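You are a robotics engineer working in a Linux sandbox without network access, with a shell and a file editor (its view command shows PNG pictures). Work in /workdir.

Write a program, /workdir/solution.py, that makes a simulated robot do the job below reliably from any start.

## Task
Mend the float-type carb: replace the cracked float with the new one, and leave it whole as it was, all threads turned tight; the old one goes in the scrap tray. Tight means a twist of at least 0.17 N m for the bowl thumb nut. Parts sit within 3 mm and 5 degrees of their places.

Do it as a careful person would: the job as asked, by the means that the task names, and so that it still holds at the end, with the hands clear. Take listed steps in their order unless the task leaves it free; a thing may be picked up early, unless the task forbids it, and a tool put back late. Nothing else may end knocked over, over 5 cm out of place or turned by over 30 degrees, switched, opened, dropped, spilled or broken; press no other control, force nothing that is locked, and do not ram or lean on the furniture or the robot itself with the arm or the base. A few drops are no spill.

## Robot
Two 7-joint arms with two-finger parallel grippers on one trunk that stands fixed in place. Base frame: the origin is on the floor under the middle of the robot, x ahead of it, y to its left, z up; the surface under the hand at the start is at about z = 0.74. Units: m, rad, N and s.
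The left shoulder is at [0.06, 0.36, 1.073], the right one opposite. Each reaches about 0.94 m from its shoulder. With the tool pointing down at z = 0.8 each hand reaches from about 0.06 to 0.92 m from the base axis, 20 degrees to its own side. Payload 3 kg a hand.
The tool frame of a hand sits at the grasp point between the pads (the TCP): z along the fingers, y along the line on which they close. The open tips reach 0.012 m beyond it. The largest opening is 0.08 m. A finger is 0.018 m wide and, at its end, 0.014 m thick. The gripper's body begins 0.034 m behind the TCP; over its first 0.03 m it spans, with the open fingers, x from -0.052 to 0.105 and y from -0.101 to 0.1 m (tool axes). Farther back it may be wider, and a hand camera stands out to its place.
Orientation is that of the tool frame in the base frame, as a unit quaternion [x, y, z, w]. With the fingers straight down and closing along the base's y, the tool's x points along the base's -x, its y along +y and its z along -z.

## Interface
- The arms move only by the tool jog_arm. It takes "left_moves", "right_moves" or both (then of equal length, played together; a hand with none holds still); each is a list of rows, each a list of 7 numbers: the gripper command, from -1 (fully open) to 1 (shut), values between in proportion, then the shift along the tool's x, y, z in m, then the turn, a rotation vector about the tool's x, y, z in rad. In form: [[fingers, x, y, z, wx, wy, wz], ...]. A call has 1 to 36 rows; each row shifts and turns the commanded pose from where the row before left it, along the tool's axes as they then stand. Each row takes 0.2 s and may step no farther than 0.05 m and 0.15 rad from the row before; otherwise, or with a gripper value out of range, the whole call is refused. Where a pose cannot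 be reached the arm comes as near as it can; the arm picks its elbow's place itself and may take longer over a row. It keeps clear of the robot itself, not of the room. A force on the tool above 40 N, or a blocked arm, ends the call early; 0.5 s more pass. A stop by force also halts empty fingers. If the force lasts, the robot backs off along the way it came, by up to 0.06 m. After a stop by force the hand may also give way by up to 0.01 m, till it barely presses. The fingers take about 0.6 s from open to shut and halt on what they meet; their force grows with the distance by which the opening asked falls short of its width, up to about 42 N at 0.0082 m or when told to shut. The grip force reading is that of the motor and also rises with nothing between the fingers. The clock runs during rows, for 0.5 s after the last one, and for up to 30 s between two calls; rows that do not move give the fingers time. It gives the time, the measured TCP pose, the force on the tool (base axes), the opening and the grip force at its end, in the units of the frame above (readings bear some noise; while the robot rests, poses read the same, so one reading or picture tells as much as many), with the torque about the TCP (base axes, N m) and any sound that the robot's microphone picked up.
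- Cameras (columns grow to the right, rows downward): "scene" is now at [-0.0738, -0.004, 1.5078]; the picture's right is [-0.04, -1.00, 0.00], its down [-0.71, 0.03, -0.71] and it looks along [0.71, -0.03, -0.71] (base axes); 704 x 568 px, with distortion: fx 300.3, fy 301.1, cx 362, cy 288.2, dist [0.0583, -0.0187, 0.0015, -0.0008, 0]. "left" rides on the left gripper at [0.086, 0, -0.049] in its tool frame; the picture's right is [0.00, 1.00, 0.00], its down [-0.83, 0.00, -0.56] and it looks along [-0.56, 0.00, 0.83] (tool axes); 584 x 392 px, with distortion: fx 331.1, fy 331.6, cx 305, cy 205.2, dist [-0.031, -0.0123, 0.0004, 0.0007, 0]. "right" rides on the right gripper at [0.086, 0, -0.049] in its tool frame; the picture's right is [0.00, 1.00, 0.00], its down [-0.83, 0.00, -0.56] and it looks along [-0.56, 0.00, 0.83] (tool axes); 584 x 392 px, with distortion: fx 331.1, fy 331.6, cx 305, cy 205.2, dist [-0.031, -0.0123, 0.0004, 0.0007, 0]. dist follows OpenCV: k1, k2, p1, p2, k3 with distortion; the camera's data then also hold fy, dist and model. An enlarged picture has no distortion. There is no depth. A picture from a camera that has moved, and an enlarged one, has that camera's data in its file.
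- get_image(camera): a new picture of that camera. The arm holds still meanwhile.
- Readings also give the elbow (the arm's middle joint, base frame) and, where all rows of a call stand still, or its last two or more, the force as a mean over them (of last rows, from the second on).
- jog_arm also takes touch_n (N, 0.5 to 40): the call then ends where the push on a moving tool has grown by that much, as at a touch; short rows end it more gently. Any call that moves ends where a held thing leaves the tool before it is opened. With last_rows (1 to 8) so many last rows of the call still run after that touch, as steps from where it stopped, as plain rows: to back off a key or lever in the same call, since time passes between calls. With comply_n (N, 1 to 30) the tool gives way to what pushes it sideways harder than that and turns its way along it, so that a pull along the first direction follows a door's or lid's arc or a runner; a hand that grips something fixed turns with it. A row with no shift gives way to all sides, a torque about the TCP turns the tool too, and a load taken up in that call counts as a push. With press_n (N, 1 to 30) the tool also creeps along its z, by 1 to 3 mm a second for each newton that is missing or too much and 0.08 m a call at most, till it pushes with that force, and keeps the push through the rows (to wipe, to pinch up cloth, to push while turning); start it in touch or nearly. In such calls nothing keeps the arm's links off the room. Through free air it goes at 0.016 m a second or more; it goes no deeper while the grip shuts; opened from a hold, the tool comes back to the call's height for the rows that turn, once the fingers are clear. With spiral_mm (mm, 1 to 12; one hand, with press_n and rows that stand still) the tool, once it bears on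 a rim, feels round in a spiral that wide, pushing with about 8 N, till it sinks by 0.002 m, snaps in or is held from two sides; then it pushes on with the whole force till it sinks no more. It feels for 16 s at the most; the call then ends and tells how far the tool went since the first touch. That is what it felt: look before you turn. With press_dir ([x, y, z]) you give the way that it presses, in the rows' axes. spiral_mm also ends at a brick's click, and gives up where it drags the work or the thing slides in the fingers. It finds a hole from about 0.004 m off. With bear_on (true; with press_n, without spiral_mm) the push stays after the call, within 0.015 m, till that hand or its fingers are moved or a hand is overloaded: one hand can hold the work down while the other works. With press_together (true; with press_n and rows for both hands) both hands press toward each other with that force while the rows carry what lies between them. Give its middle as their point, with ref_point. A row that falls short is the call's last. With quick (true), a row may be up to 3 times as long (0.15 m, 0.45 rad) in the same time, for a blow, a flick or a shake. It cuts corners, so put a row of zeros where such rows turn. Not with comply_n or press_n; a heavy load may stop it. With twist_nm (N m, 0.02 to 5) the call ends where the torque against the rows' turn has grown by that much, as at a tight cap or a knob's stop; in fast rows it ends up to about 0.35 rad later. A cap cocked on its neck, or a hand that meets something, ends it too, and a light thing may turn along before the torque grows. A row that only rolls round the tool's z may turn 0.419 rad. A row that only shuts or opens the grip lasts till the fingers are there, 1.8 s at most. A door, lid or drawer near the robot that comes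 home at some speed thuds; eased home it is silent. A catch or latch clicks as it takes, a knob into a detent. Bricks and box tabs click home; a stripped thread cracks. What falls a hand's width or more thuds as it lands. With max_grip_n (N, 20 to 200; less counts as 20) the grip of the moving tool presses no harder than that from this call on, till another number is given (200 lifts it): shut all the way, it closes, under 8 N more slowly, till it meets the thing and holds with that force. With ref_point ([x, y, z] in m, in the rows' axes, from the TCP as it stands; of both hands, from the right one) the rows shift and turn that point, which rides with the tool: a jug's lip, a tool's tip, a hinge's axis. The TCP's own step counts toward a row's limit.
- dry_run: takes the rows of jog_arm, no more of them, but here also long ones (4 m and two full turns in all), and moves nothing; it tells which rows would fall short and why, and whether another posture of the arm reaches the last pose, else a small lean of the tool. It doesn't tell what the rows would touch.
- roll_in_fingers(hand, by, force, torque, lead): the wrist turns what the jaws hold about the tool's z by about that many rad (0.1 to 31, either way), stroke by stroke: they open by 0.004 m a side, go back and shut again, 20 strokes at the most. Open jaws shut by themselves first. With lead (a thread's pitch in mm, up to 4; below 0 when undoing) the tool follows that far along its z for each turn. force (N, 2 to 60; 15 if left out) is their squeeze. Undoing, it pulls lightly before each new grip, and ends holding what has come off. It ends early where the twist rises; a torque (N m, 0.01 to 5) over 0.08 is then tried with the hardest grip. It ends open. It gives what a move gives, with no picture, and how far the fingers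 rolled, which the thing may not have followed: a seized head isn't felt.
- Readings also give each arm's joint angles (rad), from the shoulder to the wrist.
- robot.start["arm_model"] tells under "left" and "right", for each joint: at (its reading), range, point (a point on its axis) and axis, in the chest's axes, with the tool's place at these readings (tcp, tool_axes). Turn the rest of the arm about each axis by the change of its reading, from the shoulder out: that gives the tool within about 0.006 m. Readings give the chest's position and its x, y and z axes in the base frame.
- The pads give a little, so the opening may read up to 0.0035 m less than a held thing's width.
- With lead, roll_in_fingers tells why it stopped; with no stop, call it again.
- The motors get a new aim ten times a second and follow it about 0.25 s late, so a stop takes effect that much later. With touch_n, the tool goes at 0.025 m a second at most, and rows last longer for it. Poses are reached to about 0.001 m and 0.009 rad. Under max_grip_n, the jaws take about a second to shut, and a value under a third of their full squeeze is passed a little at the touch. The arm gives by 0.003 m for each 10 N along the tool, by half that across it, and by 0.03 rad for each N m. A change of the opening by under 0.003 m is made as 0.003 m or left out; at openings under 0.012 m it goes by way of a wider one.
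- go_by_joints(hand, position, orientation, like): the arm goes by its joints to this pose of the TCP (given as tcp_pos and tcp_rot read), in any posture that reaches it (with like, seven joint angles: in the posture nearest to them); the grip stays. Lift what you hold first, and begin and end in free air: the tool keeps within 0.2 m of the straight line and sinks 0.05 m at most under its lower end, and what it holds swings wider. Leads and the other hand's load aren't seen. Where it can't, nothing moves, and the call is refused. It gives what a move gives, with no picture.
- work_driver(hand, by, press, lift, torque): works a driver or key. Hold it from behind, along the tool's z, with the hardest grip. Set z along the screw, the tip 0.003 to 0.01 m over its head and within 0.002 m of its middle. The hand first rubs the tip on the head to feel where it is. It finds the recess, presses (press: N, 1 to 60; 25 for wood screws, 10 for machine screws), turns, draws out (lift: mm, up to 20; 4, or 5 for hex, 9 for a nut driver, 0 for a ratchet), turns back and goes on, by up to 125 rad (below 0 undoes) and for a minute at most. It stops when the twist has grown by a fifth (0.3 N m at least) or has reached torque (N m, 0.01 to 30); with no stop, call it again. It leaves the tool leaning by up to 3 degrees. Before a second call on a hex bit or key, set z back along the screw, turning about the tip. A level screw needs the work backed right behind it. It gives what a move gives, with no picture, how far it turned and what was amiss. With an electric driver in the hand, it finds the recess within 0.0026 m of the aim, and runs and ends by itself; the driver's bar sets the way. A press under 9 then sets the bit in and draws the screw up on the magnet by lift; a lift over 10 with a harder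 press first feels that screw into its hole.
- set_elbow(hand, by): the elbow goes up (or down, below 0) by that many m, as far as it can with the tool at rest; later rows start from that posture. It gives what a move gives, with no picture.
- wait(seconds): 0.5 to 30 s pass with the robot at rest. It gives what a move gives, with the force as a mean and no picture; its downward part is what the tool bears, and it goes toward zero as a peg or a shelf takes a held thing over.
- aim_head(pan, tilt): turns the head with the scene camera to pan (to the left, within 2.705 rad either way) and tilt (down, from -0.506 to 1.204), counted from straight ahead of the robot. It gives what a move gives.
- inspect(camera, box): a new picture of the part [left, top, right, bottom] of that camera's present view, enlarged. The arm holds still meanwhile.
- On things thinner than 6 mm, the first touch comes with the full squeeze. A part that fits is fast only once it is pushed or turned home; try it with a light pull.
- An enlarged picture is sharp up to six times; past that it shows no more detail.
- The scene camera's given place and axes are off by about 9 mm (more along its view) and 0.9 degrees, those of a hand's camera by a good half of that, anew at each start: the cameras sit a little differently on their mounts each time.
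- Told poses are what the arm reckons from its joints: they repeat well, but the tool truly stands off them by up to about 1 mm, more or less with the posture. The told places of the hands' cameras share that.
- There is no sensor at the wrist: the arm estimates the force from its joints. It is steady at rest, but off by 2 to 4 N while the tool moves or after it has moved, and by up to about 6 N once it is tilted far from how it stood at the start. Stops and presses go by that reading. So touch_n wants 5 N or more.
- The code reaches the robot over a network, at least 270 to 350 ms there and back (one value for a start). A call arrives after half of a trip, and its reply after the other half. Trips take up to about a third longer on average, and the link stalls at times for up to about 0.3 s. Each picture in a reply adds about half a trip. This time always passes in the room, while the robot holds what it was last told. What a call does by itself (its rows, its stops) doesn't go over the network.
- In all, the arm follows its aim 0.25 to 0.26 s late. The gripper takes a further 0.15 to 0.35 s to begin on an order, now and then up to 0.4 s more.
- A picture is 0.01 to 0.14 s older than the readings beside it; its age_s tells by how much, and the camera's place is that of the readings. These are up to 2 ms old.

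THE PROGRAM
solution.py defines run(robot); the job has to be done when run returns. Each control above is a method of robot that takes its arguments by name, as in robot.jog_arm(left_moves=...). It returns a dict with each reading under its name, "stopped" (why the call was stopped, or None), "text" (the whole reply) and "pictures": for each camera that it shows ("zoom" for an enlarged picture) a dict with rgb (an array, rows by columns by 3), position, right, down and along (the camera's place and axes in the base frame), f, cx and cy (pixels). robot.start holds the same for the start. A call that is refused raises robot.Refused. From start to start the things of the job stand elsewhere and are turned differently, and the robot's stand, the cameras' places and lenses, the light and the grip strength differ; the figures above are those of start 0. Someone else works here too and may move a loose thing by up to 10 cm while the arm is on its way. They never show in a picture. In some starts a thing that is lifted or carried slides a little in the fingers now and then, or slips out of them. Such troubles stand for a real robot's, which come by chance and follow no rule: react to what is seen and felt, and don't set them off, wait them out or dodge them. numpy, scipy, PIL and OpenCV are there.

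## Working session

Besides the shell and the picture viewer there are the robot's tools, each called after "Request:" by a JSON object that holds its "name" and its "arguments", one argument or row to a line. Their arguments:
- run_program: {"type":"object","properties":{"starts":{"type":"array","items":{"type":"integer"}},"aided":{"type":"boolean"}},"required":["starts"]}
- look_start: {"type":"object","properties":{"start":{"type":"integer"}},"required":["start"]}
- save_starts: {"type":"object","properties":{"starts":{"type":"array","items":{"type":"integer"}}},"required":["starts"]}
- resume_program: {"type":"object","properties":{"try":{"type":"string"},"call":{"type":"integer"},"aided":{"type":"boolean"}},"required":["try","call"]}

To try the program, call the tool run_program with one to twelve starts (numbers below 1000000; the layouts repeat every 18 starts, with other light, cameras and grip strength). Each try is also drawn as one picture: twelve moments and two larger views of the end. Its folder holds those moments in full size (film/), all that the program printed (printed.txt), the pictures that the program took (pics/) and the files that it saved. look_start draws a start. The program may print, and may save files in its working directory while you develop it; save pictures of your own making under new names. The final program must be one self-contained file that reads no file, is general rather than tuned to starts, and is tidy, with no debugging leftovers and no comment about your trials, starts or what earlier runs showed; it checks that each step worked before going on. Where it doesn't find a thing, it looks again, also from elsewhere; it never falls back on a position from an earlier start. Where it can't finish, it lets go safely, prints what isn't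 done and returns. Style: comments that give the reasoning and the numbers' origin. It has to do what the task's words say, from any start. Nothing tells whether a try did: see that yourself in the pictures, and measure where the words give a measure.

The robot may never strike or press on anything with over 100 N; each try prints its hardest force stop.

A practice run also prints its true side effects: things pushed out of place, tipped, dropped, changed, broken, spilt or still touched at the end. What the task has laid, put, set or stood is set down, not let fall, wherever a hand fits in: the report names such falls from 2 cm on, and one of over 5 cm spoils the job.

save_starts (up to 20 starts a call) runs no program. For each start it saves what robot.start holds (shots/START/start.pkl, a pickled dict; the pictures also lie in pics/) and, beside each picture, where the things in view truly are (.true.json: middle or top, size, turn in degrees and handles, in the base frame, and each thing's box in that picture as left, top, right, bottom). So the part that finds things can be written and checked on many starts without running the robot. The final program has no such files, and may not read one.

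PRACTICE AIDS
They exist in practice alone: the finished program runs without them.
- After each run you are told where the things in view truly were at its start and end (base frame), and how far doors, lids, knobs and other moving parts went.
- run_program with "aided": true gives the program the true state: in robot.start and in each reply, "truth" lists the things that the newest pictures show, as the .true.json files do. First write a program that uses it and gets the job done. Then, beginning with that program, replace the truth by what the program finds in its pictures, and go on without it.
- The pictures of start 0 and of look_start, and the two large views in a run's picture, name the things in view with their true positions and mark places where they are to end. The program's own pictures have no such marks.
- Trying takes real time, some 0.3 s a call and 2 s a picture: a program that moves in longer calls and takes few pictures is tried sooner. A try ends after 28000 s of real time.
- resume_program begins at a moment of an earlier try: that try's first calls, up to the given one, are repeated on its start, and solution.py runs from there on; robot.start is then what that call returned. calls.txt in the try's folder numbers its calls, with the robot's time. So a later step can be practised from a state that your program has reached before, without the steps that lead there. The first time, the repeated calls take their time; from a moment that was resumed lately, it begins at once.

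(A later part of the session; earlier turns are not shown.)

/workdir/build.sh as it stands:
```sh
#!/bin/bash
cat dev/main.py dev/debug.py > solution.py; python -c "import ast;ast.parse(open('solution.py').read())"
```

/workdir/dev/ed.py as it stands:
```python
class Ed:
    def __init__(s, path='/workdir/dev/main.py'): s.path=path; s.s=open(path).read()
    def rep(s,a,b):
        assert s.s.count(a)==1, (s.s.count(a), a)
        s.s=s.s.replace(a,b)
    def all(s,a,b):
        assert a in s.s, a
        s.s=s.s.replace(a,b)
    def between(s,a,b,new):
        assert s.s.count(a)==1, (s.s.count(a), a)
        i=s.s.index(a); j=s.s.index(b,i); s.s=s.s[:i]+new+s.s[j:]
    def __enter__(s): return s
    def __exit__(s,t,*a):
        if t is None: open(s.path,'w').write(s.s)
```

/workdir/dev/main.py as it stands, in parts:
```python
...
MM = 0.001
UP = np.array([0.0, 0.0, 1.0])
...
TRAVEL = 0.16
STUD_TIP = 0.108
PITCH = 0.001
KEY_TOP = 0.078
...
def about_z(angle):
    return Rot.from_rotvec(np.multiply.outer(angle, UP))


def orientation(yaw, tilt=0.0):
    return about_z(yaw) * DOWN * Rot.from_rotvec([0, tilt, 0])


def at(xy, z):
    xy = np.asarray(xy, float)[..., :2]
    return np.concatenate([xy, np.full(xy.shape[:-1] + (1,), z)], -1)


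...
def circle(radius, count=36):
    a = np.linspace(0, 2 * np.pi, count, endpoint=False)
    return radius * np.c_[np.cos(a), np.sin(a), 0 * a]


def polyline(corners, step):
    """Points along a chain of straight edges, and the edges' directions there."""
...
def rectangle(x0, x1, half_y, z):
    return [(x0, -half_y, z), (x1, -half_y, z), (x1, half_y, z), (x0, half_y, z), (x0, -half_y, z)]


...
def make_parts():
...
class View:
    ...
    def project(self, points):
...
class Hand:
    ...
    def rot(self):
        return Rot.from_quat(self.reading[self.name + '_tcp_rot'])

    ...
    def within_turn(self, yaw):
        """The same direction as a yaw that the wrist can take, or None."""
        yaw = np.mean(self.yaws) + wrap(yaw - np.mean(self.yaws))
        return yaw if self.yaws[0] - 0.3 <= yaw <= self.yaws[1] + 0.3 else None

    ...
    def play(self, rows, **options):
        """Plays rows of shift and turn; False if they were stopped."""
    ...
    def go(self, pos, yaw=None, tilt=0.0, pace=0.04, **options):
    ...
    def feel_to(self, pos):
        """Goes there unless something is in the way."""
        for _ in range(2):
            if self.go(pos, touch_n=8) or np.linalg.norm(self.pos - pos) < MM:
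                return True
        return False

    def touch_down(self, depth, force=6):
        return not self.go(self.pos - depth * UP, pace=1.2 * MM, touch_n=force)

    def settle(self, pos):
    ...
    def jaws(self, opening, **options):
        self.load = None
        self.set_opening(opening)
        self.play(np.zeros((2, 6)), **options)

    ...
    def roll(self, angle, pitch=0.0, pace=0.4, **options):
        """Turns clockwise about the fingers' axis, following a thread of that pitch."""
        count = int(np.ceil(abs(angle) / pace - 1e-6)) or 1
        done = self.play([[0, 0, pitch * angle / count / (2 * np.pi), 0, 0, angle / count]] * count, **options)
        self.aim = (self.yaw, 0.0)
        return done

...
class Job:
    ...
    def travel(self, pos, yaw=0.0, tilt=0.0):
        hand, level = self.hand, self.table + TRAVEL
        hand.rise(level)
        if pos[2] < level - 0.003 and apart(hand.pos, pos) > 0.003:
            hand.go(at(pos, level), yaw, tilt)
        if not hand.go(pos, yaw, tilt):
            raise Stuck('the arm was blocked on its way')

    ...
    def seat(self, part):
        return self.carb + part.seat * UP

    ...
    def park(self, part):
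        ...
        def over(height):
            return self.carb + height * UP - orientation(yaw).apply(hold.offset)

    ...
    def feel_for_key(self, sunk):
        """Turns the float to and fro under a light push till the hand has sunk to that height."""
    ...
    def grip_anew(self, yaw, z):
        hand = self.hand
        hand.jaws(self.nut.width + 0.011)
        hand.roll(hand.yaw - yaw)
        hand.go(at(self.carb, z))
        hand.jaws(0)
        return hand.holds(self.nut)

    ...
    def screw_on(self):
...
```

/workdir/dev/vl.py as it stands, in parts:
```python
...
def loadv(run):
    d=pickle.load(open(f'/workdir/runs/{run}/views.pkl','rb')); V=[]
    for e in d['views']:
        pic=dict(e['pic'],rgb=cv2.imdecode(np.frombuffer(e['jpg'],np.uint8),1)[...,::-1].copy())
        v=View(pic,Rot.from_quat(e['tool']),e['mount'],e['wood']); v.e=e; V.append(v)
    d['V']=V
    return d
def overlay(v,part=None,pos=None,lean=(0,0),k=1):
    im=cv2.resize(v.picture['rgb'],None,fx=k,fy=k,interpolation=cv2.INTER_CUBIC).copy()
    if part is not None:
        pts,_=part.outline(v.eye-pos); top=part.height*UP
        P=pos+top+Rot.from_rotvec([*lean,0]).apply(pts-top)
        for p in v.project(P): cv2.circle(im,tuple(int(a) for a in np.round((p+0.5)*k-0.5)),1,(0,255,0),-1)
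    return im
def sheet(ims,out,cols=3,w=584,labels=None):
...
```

```bash
cd /workdir; L(){ awk -v a=$2 -v b=$3 '$1>=a && $1<=b' runs/$1/log.txt | sed 's/   */ /g' | cut -c1-${4:-170}; }; declare -f L > lib.sh; L 020_start4 223 245; echo; L 020_start4 313 322 330; echo; L 020_start12 223 231 330; cat > dev/t22.py <<'EOF'
import sys
from vl import *
d=loadv(sys.argv[1]); ims=[]; f=make_parts()[4]
for i in map(int,sys.argv[2:]):
    v=d['V'][i]
    for u in v.e['uses']:
        if u[0]=='notch_direction':
            pos=u[1][1]; a=u[2]; im=overlay(v,f,pos)
            P=polyline(rectangle(0.0133, 0.019, 0.0048, 0.0173)[2:] + [(0.019, -0.0048, 0.0173)], MM)[0]
            for p in v.project(pos+about_z(a).apply(P)): cv2.circle(im,tuple(int(x) for x in np.round(p)),1,(255,0,0),-1)
            ims.append(im)
sheet(ims,'/workdir/pics/s.png',2,584)
EOF
cd dev; python t22.py 020_start4 61 62
```

```text
223 404.2 < locate v54 new float [ 0.485 -0.1004 0.7407] 0.012 = S([ 0.4853 -0.1002 0.7407] lean=[ 0. -0.] e=0.90 c=1.00) TRUE [0.486, -0.102] z[0.74, 0.759] yaw1.0 tilt0
223 404.2 < notch_direction v54 new float [ 0.4853 -0.1002 0.7407] = 1.588 TRUE [0.486, -0.102] z[0.74, 0.759] yaw1.0 tilt0 [0.1s]
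224 410.3 . r 3 {'touch_n': 8} [ 0.4866 -0.1005 0.7839] y-0.88 ax-0.001,-0.002 F [0.4, -0.6, 1.2] Tz 0.24 w 0.0528 
225 410.3 < locate v55 new float [ 0.4853 -0.1002 0.7407] 0.012 = S([ 0.4853 -0.1 0.7407] lean=[ 0. -0.] e=0.95 c=1.00) TRUE [0.486, -0.102] z[0.74, 0.759] yaw1.0 tilt0 [
226 412.5 . r 1 {'touch_n': 8} [ 0.4849 -0.1008 0.7641] y-0.88 ax-0.004,-0.003 F [0.6, -0.7, 0.1] Tz 0.1 w 0.0528 
227 413.5 . r 1 [ 0.485 -0.0997 0.7606] y-0.88 ax-0.001,-0.002 F [-1.5, 0.5, -0.4] Tz 0.03 w 0.0528 
228 415.5 . r 2 {'max_grip_n': 42} [ 0.485 -0.0997 0.7606] y-0.88 ax-0.001,-0.002 F [-1.5, 0.5, -0.4] Tz 0.03 w 0.0383 
228 415.5 < take = True 
228 415.5 > put_on new float
229 417.1 . r 4 [ 0.4838 -0.1008 0.9005] y-0.88 ax-0.004,-0.003 F [0.9, 0.0, 0.3] Tz -0.18 w 0.0383 
230 424.6 . r 33 [0.6704 0.0018 0.9019] y-2.47 ax-0.002,0.012 F [1.2, 1.1, 0.7] Tz -0.06 w 0.0383 
231 425.6 . r 1 [0.6703 0.0022 0.8836] y-2.47 ax0.008,0.003 F [0.9, -0.2, -0.6] Tz 0.07 w 0.0383 
232 426.8 . r 1 {'touch_n': 8} [0.6703 0.0019 0.8729] y-2.47 ax0.007,-0.008 F [1.5, 1.4, -0.8] Tz 0.04 w 0.0383 
233 435.0 . r 36 {'touch_n': 8} [0.671 0.0024 0.8307] y-2.47 ax-0.001,0.002 F [2.3, 3.5, 1.1] Tz 0.0 w 0.0383 
234 437.9 . r 10 {'touch_n': 8} [0.6711 0.0023 0.8239] y-2.47 ax-0.002,-0.001 F [1.8, -0.3, -0.3] Tz -0.01 w 0.0383 STOP in row 10 (right hand): the force on the tool cha
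234 437.9 > feel_for_key 0.8336
234 437.9 < feel_for_key = True 
235 440.0 . r 5 {'touch_n': 8} [0.6711 0.0024 0.8239] y-2.47 ax-0.001,0.002 F [0.7, -0.5, -0.1] Tz 0.0 w 0.0383 STOP in row 5 (right hand): the force on the tool changed 
235 440.0 > feel_for_key 0.8336
235 440.0 < feel_for_key = True 
236 442.1 . r 5 {'touch_n': 8} [0.6711 0.0024 0.8239] y-2.47 ax-0.002,-0.001 F [2.0, -0.1, -0.3] Tz 0.0 w 0.0383 STOP in row 5 (right hand): the force on the tool changed
236 442.1 > feel_for_key 0.8336
236 442.1 < feel_for_key = True 
237 444.1 . r 5 {'touch_n': 8} [0.671 0.0024 0.8239] y-2.47 ax-0.001,0.002 F [1.8, -0.9, 0.6] Tz 0.02 w 0.0383 STOP in row 5 (right hand): the force on the tool changed b
237 444.1 > feel_for_key 0.8336
237 444.1 < feel_for_key = True 
238 446.9 . r 2 {'touch_n': 15} [0.6703 0.0015 0.8751] y-2.47 ax-0.001,0.002 F [0.9, -0.6, 0.8] Tz -0.24 w 0.0383 
238 446.9 > park new float
239 447.9 . r 1 [0.6705 0.0013 0.8999] y-2.47 ax-0.003,0.001 F [1.0, -1.8, -0.2] Tz -0.06 w 0.0383 
240 454.2 . r 27 [0.5198 0.0018 0.9 ] y0.01 ax0.002,0.000 F [1.6, 0.2, 0.5] Tz -0.01 w 0.0383 
241 454.2 < bare_room v56 <(201, 201, 2)> 0.7407 0.002 = <(201, 201)> [0.0s]
241 454.2 > set_down new float [ 0.4757 -0.0706 0.7407] 0
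242 456.9 . r 3 [ 0.4747 -0.0688 0.9011] y-0.00 ax0.002,-0.000 F [0.2, 0.9, -0.3] Tz 0.12 w 0.0383 
243 463.0 . r 4 {'touch_n': 8} [ 0.4746 -0.0705 0.7684] y-0.00 ax0.002,-0.000 F [0.6, 1.0, 1.3] Tz 0.06 w 0.0383 
244 465.5 . r 11 {'touch_n': 6} [ 0.4745 -0.0705 0.7632] y-0.01 ax0.006,-0.000 F [1.2, 0.3, -1.0] Tz 0.03 w 0.0383 STOP in row 8 (right hand): the force on the tool chang
245 466.9 . r 2 [ 0.4745 -0.0706 0.7633] y-0.00 ax0.000,0.000 F [2.2, 0.5, -0.6] Tz 0.0 w 0.0462 
245 466.9 < set_down = True 
245 466.9 > find new float

313 596.9 . r 4 {'touch_n': 8} [0.5148 0.0495 0.7681] y-0.17 ax-0.004,-0.002 F [0.8, 1.0, 1.4] Tz 0.24 w 0.0327 
314 596.9 < locate v72 fibre washer [0.515 0.0504 0.7407] 0.012 = S([0.515 0.05 0.7407] lean=[-0. 0.] e=0.80 c=1.00) TRUE [0.516, 0.049] z[0.74, 0.744] yaw-90.0 tilt0 [0.0s]
315 598.7 . r 1 {'touch_n': 8} [0.5147 0.0511 0.7568] y-0.17 ax-0.004,0.000 F [0.6, -1.2, 1.6] Tz 0.17 w 0.0327 
316 600.7 . r 6 {'touch_n': 6} [0.5147 0.0511 0.7527] y-0.17 ax-0.002,0.002 F [0.0, -3.1, 5.2] Tz 0.2 w 0.0323 
317 601.8 . r 1 [0.5147 0.0511 0.7527] y-0.17 ax-0.002,0.002 F [0.1, -3.4, 5.1] Tz 0.21 w 0.0323 
318 602.9 . r 2 {'max_grip_n': 42} [0.5148 0.0514 0.7533] y-0.17 ax0.003,0.006 F [1.8, 0.8, -0.1] Tz 0.2 w 0.0221 STOP in row 1 (right hand): the force on the tool passed its limit at 40 N (the reading
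319 604.5 . r 2 [0.5147 0.0514 0.7526] y-0.17 ax0.000,0.004 F [1.1, 1.0, -0.3] Tz 0.17 w 0.0323 
319 604.5 < take = False 
319 604.5 > find fibre washer
320 606.1 . r 4 [0.5145 0.0509 0.9 ] y-0.17 ax0.000,0.004 F [0.8, -0.2, -1.3] Tz -0.03 w 0.0323 
321 607.4 . r 2 [0.5158 0.0505 0.9013] y-0.00 ax0.000,0.004 F [0.0, -0.7, -1.0] Tz 0.07 w 0.0323 
322 607.4 < spot v73 fibre washer = [0.5156 0.0515 0.7407] TRUE [0.516, 0.05] z[0.74, 0.744] yaw-89.0 tilt0 [0.3s]
322 607.4 > take fibre washer True
322 607.4 < choose_grasp fibre washer True = (right,0.1745,0) TRUE [0.516, 0.05] z[0.74, 0.744] yaw-89.0 tilt0 [0.1s]

223 428.4 . r 4 {'touch_n': 8} [0.5321 0.0481 0.7678] y-0.00 ax-0.004,-0.004 F [-2.2, -1.5, 1.9] Tz 0.22 w 0.0329 
224 428.4 < locate v47 fibre washer [0.5325 0.0478 0.7403] 0.012 = S([0.5323 0.0482 0.7403] lean=[-0. 0.] e=0.83 c=1.00) TRUE [0.533, 0.048] z[0.74, 0.744] yaw-90.0 tilt0 [0.0s]
225 430.2 . r 1 {'touch_n': 8} [0.5318 0.0475 0.7565] y-0.00 ax-0.004,-0.006 F [-2.1, -0.3, 3.1] Tz 0.2 w 0.0329 
226 432.2 . r 6 {'touch_n': 6} [0.5318 0.0475 0.7523] y-0.00 ax-0.004,-0.002 F [-3.3, -1.3, 7.1] Tz 0.2 w 0.0328 
227 433.2 . r 1 [0.5318 0.0475 0.7523] y-0.00 ax-0.004,-0.002 F [-2.2, -0.8, 5.2] Tz 0.2 w 0.0328 
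228 434.5 . r 2 {'max_grip_n': 42} [0.5323 0.0482 0.7527] y-0.00 ax0.000,0.000 F [-2.4, -0.1, 2.2] Tz 0.2 w 0.0185 STOP in row 1 (right hand): the force on the tool passed its limit at 40 N (the reading
228 434.5 < take = True 
228 434.5 > put_on fibre washer
229 436.1 . r 4 [0.5323 0.048 0.8998] y-0.00 ax0.000,0.000 F [-1.1, -0.4, 0.1] Tz 0.04 w 0.0 
229 436.1 DROP fibre washer between [0.5323 0.0482 0.7527] [0.5323 0.048 0.8998]
229 436.1 > find fibre washer
230 437.7 . r 1 [0.5324 0.0481 0.9003] y-0.00 ax0.000,0.000 F [-1.0, -0.3, 0.1] Tz 0.03 w 0.0603 
231 437.7 < spot v48 fibre washer = [0.5327 0.0476 0.7403] TRUE [0.533, 0.048] z[0.74, 0.744] yaw-90.0 tilt0 [0.3s]
231 437.7 > take fibre washer True
231 437.7 < choose_grasp fibre washer True = (right,-0.3491,0) TRUE [0.533, 0.048] z[0.74, 0.744] yaw-90.0 tilt0 [0.1s]
```

View /workdir/pics/s.png

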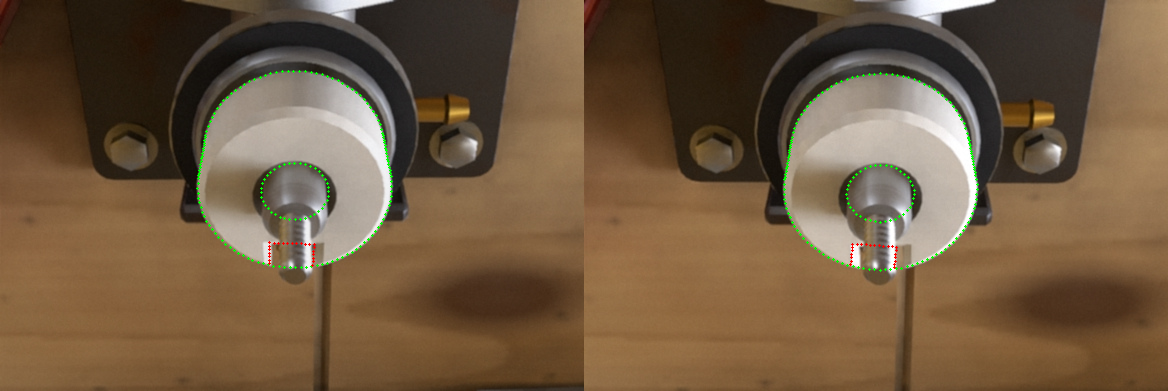

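```bash
cd /workdir; . ./lib.sh; L 020_start9 226 234 130; L 020_start9 262 273 130; cat > solution.py <<'EOF'
import numpy as np
def run(robot):
    def yaw():
        r = robot.get_image(camera='right')
        t = [t for t in r['truth'] if t['name'] == 'bowl thumb nut']
        return t[0]['yaw'] if t else None
    print(yaw())
    r = robot.jog_arm(right_moves=[[1, 0, 0, 0, 0, 0, 0]] * 2)
    for i in range(8):
        r = robot.jog_arm(right_moves=[[1, 0, 0, 0, 0, 0, 0.03]])
        print('step', yaw(), r['right_torque'][2], r['right_gripper_width'], r['right_gripper_force'])
    r = robot.jog_arm(right_moves=[[1, 0, 0, 0, 0, 0, 0.15]] * 8)
    print('slip', yaw(), r['right_torque'][2])
    r = robot.roll_in_fingers(hand='right', by=-1.0, force=60, lead=-1.0)
    print('undo', yaw())
    for force in (3, 10, 15):
        r = robot.roll_in_fingers(hand='right', by=1.5, force=force)
        print('force', force, yaw(), r['stopped'])
EOF
```

```text
226 418.8 . r 28 [0.7701 0.0004 0.9003] y-2.49 ax-0.004,0.001 F [0.5, -0.2, -1.0] Tz 0.02 w 0.0231 
227 419.8 . r 1 [0.7706 0.0002 0.877 ] y-2.48 ax-0.001,0.002 F [1.3, -0.7, 0.5] Tz -0.13 w 0.0231 
228 421.1 . r 1 {'touch_n': 8} [ 0.7707 -0.0002 0.8652] y-2.48 ax-0.003,0.001 F [-0.3, 2.0, 1.4] Tz 0.3 w 0.0231 
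229 424.2 . r 9 {'touch_n': 8} [ 0.7704 -0.0003 0.8601] y-2.48 ax-0.003,0.001 F [0.1, 0.5, 0.7] Tz 0.02 w 0.0231 STOP in row 9 (ri
229 424.2 > screw_on 
230 428.4 . r 13 {'press_n': 5} [ 0.7703 -0.0003 0.8593] y-1.00 ax-0.001,-0.002 F [-5.8, -2.2, 5.8] Tz 0.1 w 0.0231 
231 429.6 . r 2 [ 0.7703 -0.0004 0.8593] y-1.01 ax-0.004,0.000 F [-3.4, -0.4, 0.1] Tz 0.04 w 0.0231 
232 430.7 . r 1 [ 0.7703 -0.0004 0.8593] y-1.01 ax-0.004,0.000 F [-5.0, -1.3, 4.4] Tz 0.03 w 0.0231 
232 430.7 < comes_away = False [0.0s]
233 432.8 . r 2 [ 0.7703 -0.0004 0.8593] y-1.01 ax-0.002,0.001 F [0.1, 0.9, 1.6] Tz 0.05 w 0.0339 
234 436.3 . r 13 [ 0.7714 -0.0002 0.8577] y-2.48 ax0.002,0.001 F [0.5, -0.2, -0.8] Tz 0.02 w 0.0339 
262 499.1 . r 13 {'twist_nm': 0.25} [ 0.7698 -0.0001 0.8555] y-1.00 ax-0.002,0.001 F [-7.8, -3.9, 3.2] Tz 0.0 w 0.0227 
263 501.1 . r 2 [ 0.7698 -0.0001 0.8555] y-1.00 ax-0.002,0.001 F [-0.7, 0.7, 1.4] Tz 0.06 w 0.0339 
264 504.3 . r 12 [0.7704 0.0004 0.8541] y-2.48 ax-0.003,0.003 F [-0.8, -0.6, 2.3] Tz 0.01 w 0.0339 
265 505.4 . r 1 [0.7704 0.0004 0.856 ] y-2.49 ax-0.001,0.002 F [-1.1, -2.0, -0.5] Tz -0.02 w 0.0339 
266 507.0 . r 2 [ 0.7701 -0.0004 0.8558] y-2.49 ax-0.003,0.001 F [-2.4, -1.2, 0.6] Tz 0.01 w 0.0231 
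267 511.3 . r 12 {'twist_nm': 0.25} [ 0.7703 -0.0003 0.8553] y0.08 ax0.004,0.002 F [-0.1, 1.0, -1.3] Tz 0.07 w 0.0227 STOP in row 
268 513.0 . r 2 [ 0.7703 -0.0003 0.8553] y0.08 ax0.006,0.002 F [-1.4, 1.1, -1.2] Tz 0.04 w 0.0339 
269 514.6 . r 4 [0.7696 0. 0.8547] y1.41 ax0.002,0.001 F [0.8, -0.3, 2.0] Tz -0.04 w 0.0339 
270 515.6 . r 1 [ 0.7708 -0.0001 0.8547] y1.40 ax0.002,0.001 F [0.4, -0.5, 0.1] Tz 0.06 w 0.0339 
271 517.2 . r 2 [ 0.7703 -0.0001 0.8547] y1.40 ax0.000,0.003 F [-3.7, -1.5, 2.7] Tz 0.1 w 0.0234 
271 517.2 > tighten 
272 531.4 roll {'hand': 'right', 'by': 4.0, 'force': 42, 'torque': 0.3, 'lead': 1.0} {'stopped': 'the twist at the wrist rose to t
273 543.5 roll {'hand': 'right', 'by': 4.0, 'force': 42, 'torque': 0.3, 'lead': 1.0} {'stopped': 'the twist at the wrist rose to t
273 543.5 < tighten = True 
273 543.5 < screw_on = True 
```

Request:
{"name": "resume_program", "arguments": {
  "try": "020_start9",
  "call": 273,
  "aided": true
}}

```text
start 9: the program ran to its end; ended at 637 s after 28 calls; force stops 0; side effects: none; picture: runs/021_start9/film.png
truly, at the start (base frame, m): new float middle [0.665, 0.086, 0.749], turned -70.0 degrees; float bowl middle [0.77, 0.0, 0.817], turned -90.0 degrees; fiber washer middle [0.77, 0.0, 0.838], turned -90.0 degrees; bowl thumb nut middle [0.77, 0.0, 0.847], turned -90.0 degrees; scrap tray top [0.699, -0.177, 0.744], turned -119.0 degrees; head nut middle [0.69, 0.33, 0.748], turned -90.0 degrees; head nut middle [0.69, 0.38, 0.748], turned -90.0 degrees; head nut middle [0.69, 0.43, 0.748], turned -90.0 degrees; rocker nut middle [0.75, 0.415, 0.749], turned -90.0 degrees; scrap tray middle [0.699, -0.177, 0.754], turned -119.0 degrees; push rod middle [0.874, 0.32, 0.801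], turned -90.0 degrees; rocker arm middle [0.785, 0.295, 0.746], turned -90.0 degrees; push rod middle [0.873, 0.271, 0.801], turned -90.0 degrees; rocker arm middle [0.785, 0.35, 0.746], turned -90.0 degrees; washer peg middle [0.754, 0.186, 0.754], turned -127.0 degrees; head nut middle [0.69, 0.48, 0.748], turned -90.0 degrees
truly, at the end (base frame, m): new float middle [0.77, 0.001, 0.811], turned -90.0 degrees; float bowl middle [0.77, 0.0, 0.817], turned -39.0 degrees; fiber washer middle [0.77, 0.0, 0.838], turned -90.0 degrees; bowl thumb nut middle [0.77, 0.0, 0.847], turned -22.0 degrees; cracked float middle [0.698, -0.174, 0.753], turned -73.0 degrees; scrap tray top [0.699, -0.177, 0.744], turned -119.0 degrees; washer peg middle [0.754, 0.186, 0.754], turned -127.0 degrees; scrap tray middle [0.699, -0.177, 0.754], turned -119.0 degrees; carburetor leaflet middle [0.997, -0.141, 0.873], turned -88.0 degrees; push rod middle [0.873, 0.271, 0.801], turned -90.0 degrees; rocker arm middle [0.785, 0.295, 0.746], turned -90.0 degrees; push rod stand middle [0.875, 0.295, 0.758], turned -90.0 degrees; push rod middle [0.874, 0.32, 0.801], turned -90.0 degrees; head nut middle [0.69, 0.33, 0.748], turned -90.0 degrees; rocker arm middle [0.785, 0.35, 0.746], turned -90.0 degrees; head nut middle [0.69, 0.38, 0.748], turned -90.0 degrees
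-34.0
step -34.0 0.18 0.0227 40.7
step -34.0 0.34 0.0231 40.3
step -35.0 0.28 0.0231 41.0
step -35.0 0.31 0.0231 41.5
step -36.0 0.27 0.0231 41.0
step -36.0 0.17 0.0231 40.5
step -36.0 0.27 0.0234 40.9
step -37.0 0.35 0.0234 41.1
slip -37.0 0.09
undo -3.0
force 3 -20.0 None
force 10 -22.0 None
force 15 -22.0 None
```

```bash
cd /workdir/dev; python - <<'EOF'
from ed import Ed
with Ed() as e:
    e.rep('''            error = at(pos - self.pos, 0)
''','''            error = pos - self.pos
''')
    e.rep("            hand.go(hand.pos + 0.001 * UP)\n","            hand.settle(hand.pos + 0.001 * UP)\n")
    e.rep('''            for yaw in (0.0, 1.5, 3.0):
                self.travel(self.carb + TRAVEL * UP, -yaw * self.hand.side)
''','''            for aside in (0.0, 0.8, 1.6):
                self.travel(self.carb + TRAVEL * UP, self.hand.within_turn(self.facing + aside * self.hand.side))
''')
    e.between('''        def over(height):''','''        part.pos = self.seat(part)
        hand.jaws(part.width + 0.01)
''','''        origin = self.carb - orientation(yaw).apply(hold.offset)

        def height():
            return hand.pos[2] - origin[2]

        self.travel(origin + (STUD_TIP + 0.015) * UP, yaw)
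        hand.feel_to(origin + (STUD_TIP + 0.005) * UP)
        hand.settle(origin + (STUD_TIP + 0.005) * UP)
        goal, slack = (THREAD_START, 0.001) if part is self.nut else (part.seat, 0.005)
        for _ in range(3):
            hand.touch_down(height() - goal + 0.004, 8)
            if height() < goal + slack:
                break
            if part is self.new and height() < KEY_TOP + 0.004:
                self.feel_for_key(origin[2] + KEY_TOP - 0.006)
            else:
                hand.play(np.zeros((2, 6)), press_n=8, spiral_mm=2.5)
        if height() > goal + 0.005 or part is self.nut and not self.screw_on():
            hand.go(at(hand.pos, origin[2] + STUD_TIP + 0.008), touch_n=15)
            return self.park(part)
''')
    e.rep("PITCH = 0.001\n","THREAD_START = 0.1065\nPITCH = 0.001\n")
    e.rep('''        for turn in [*np.arange(0.1, 0.45, 0.1), *np.arange(0.3, -0.85, -0.1), *np.arange(-0.7, 0.85, 0.1)]:
            if hand.pos[2] < sunk:
                return True
            hand.roll(hand.yaw - start - turn, pace=0.025, press_n=6)
        return False
''','''        for tenths in (*range(1, 4), *range(4, -8, -1), *range(-8, 9)):
            if hand.pos[2] < sunk:
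                break
            hand.roll(hand.yaw - start - tenths / 10, pace=0.025, press_n=6)
''')
    e.rep('''            height = hand.pos[2] + hand.rot.apply(self.hold.offset)[2]
            hand.roll(hand.yaw - low, PITCH, press_n=5)''','''            hand.roll(hand.yaw - low, PITCH, press_n=5)''')
    e.rep("        height -= 0.5 * PITCH\n","        height = self.table + THREAD_START - 0.5 * PITCH\n")
    e.between('''        self.grip_anew((low + high) / 2''','    # ------------------------------------------------ the steps','''        self.tight = self.tighten()
        return True

    def tighten(self):
        hand, nut = self.hand, self.nut
        for _ in range(5):
            self.grip_anew(np.mean(hand.yaws) + 1.2, self.seat(nut)[2] + nut.grip)
            hand.roll(1.2, pace=0.15)
            hand.reading = self.robot.roll_in_fingers(hand=hand.name, by=3.0, force=42, torque=0.22, lead=PITCH / MM)
            if hand.reading['stopped'] and abs(hand.reading['fingers rolled']) < 0.1:
                return True
        return False

''')
EOF
cd ..; ./build.sh
```

```text
(no output)
```

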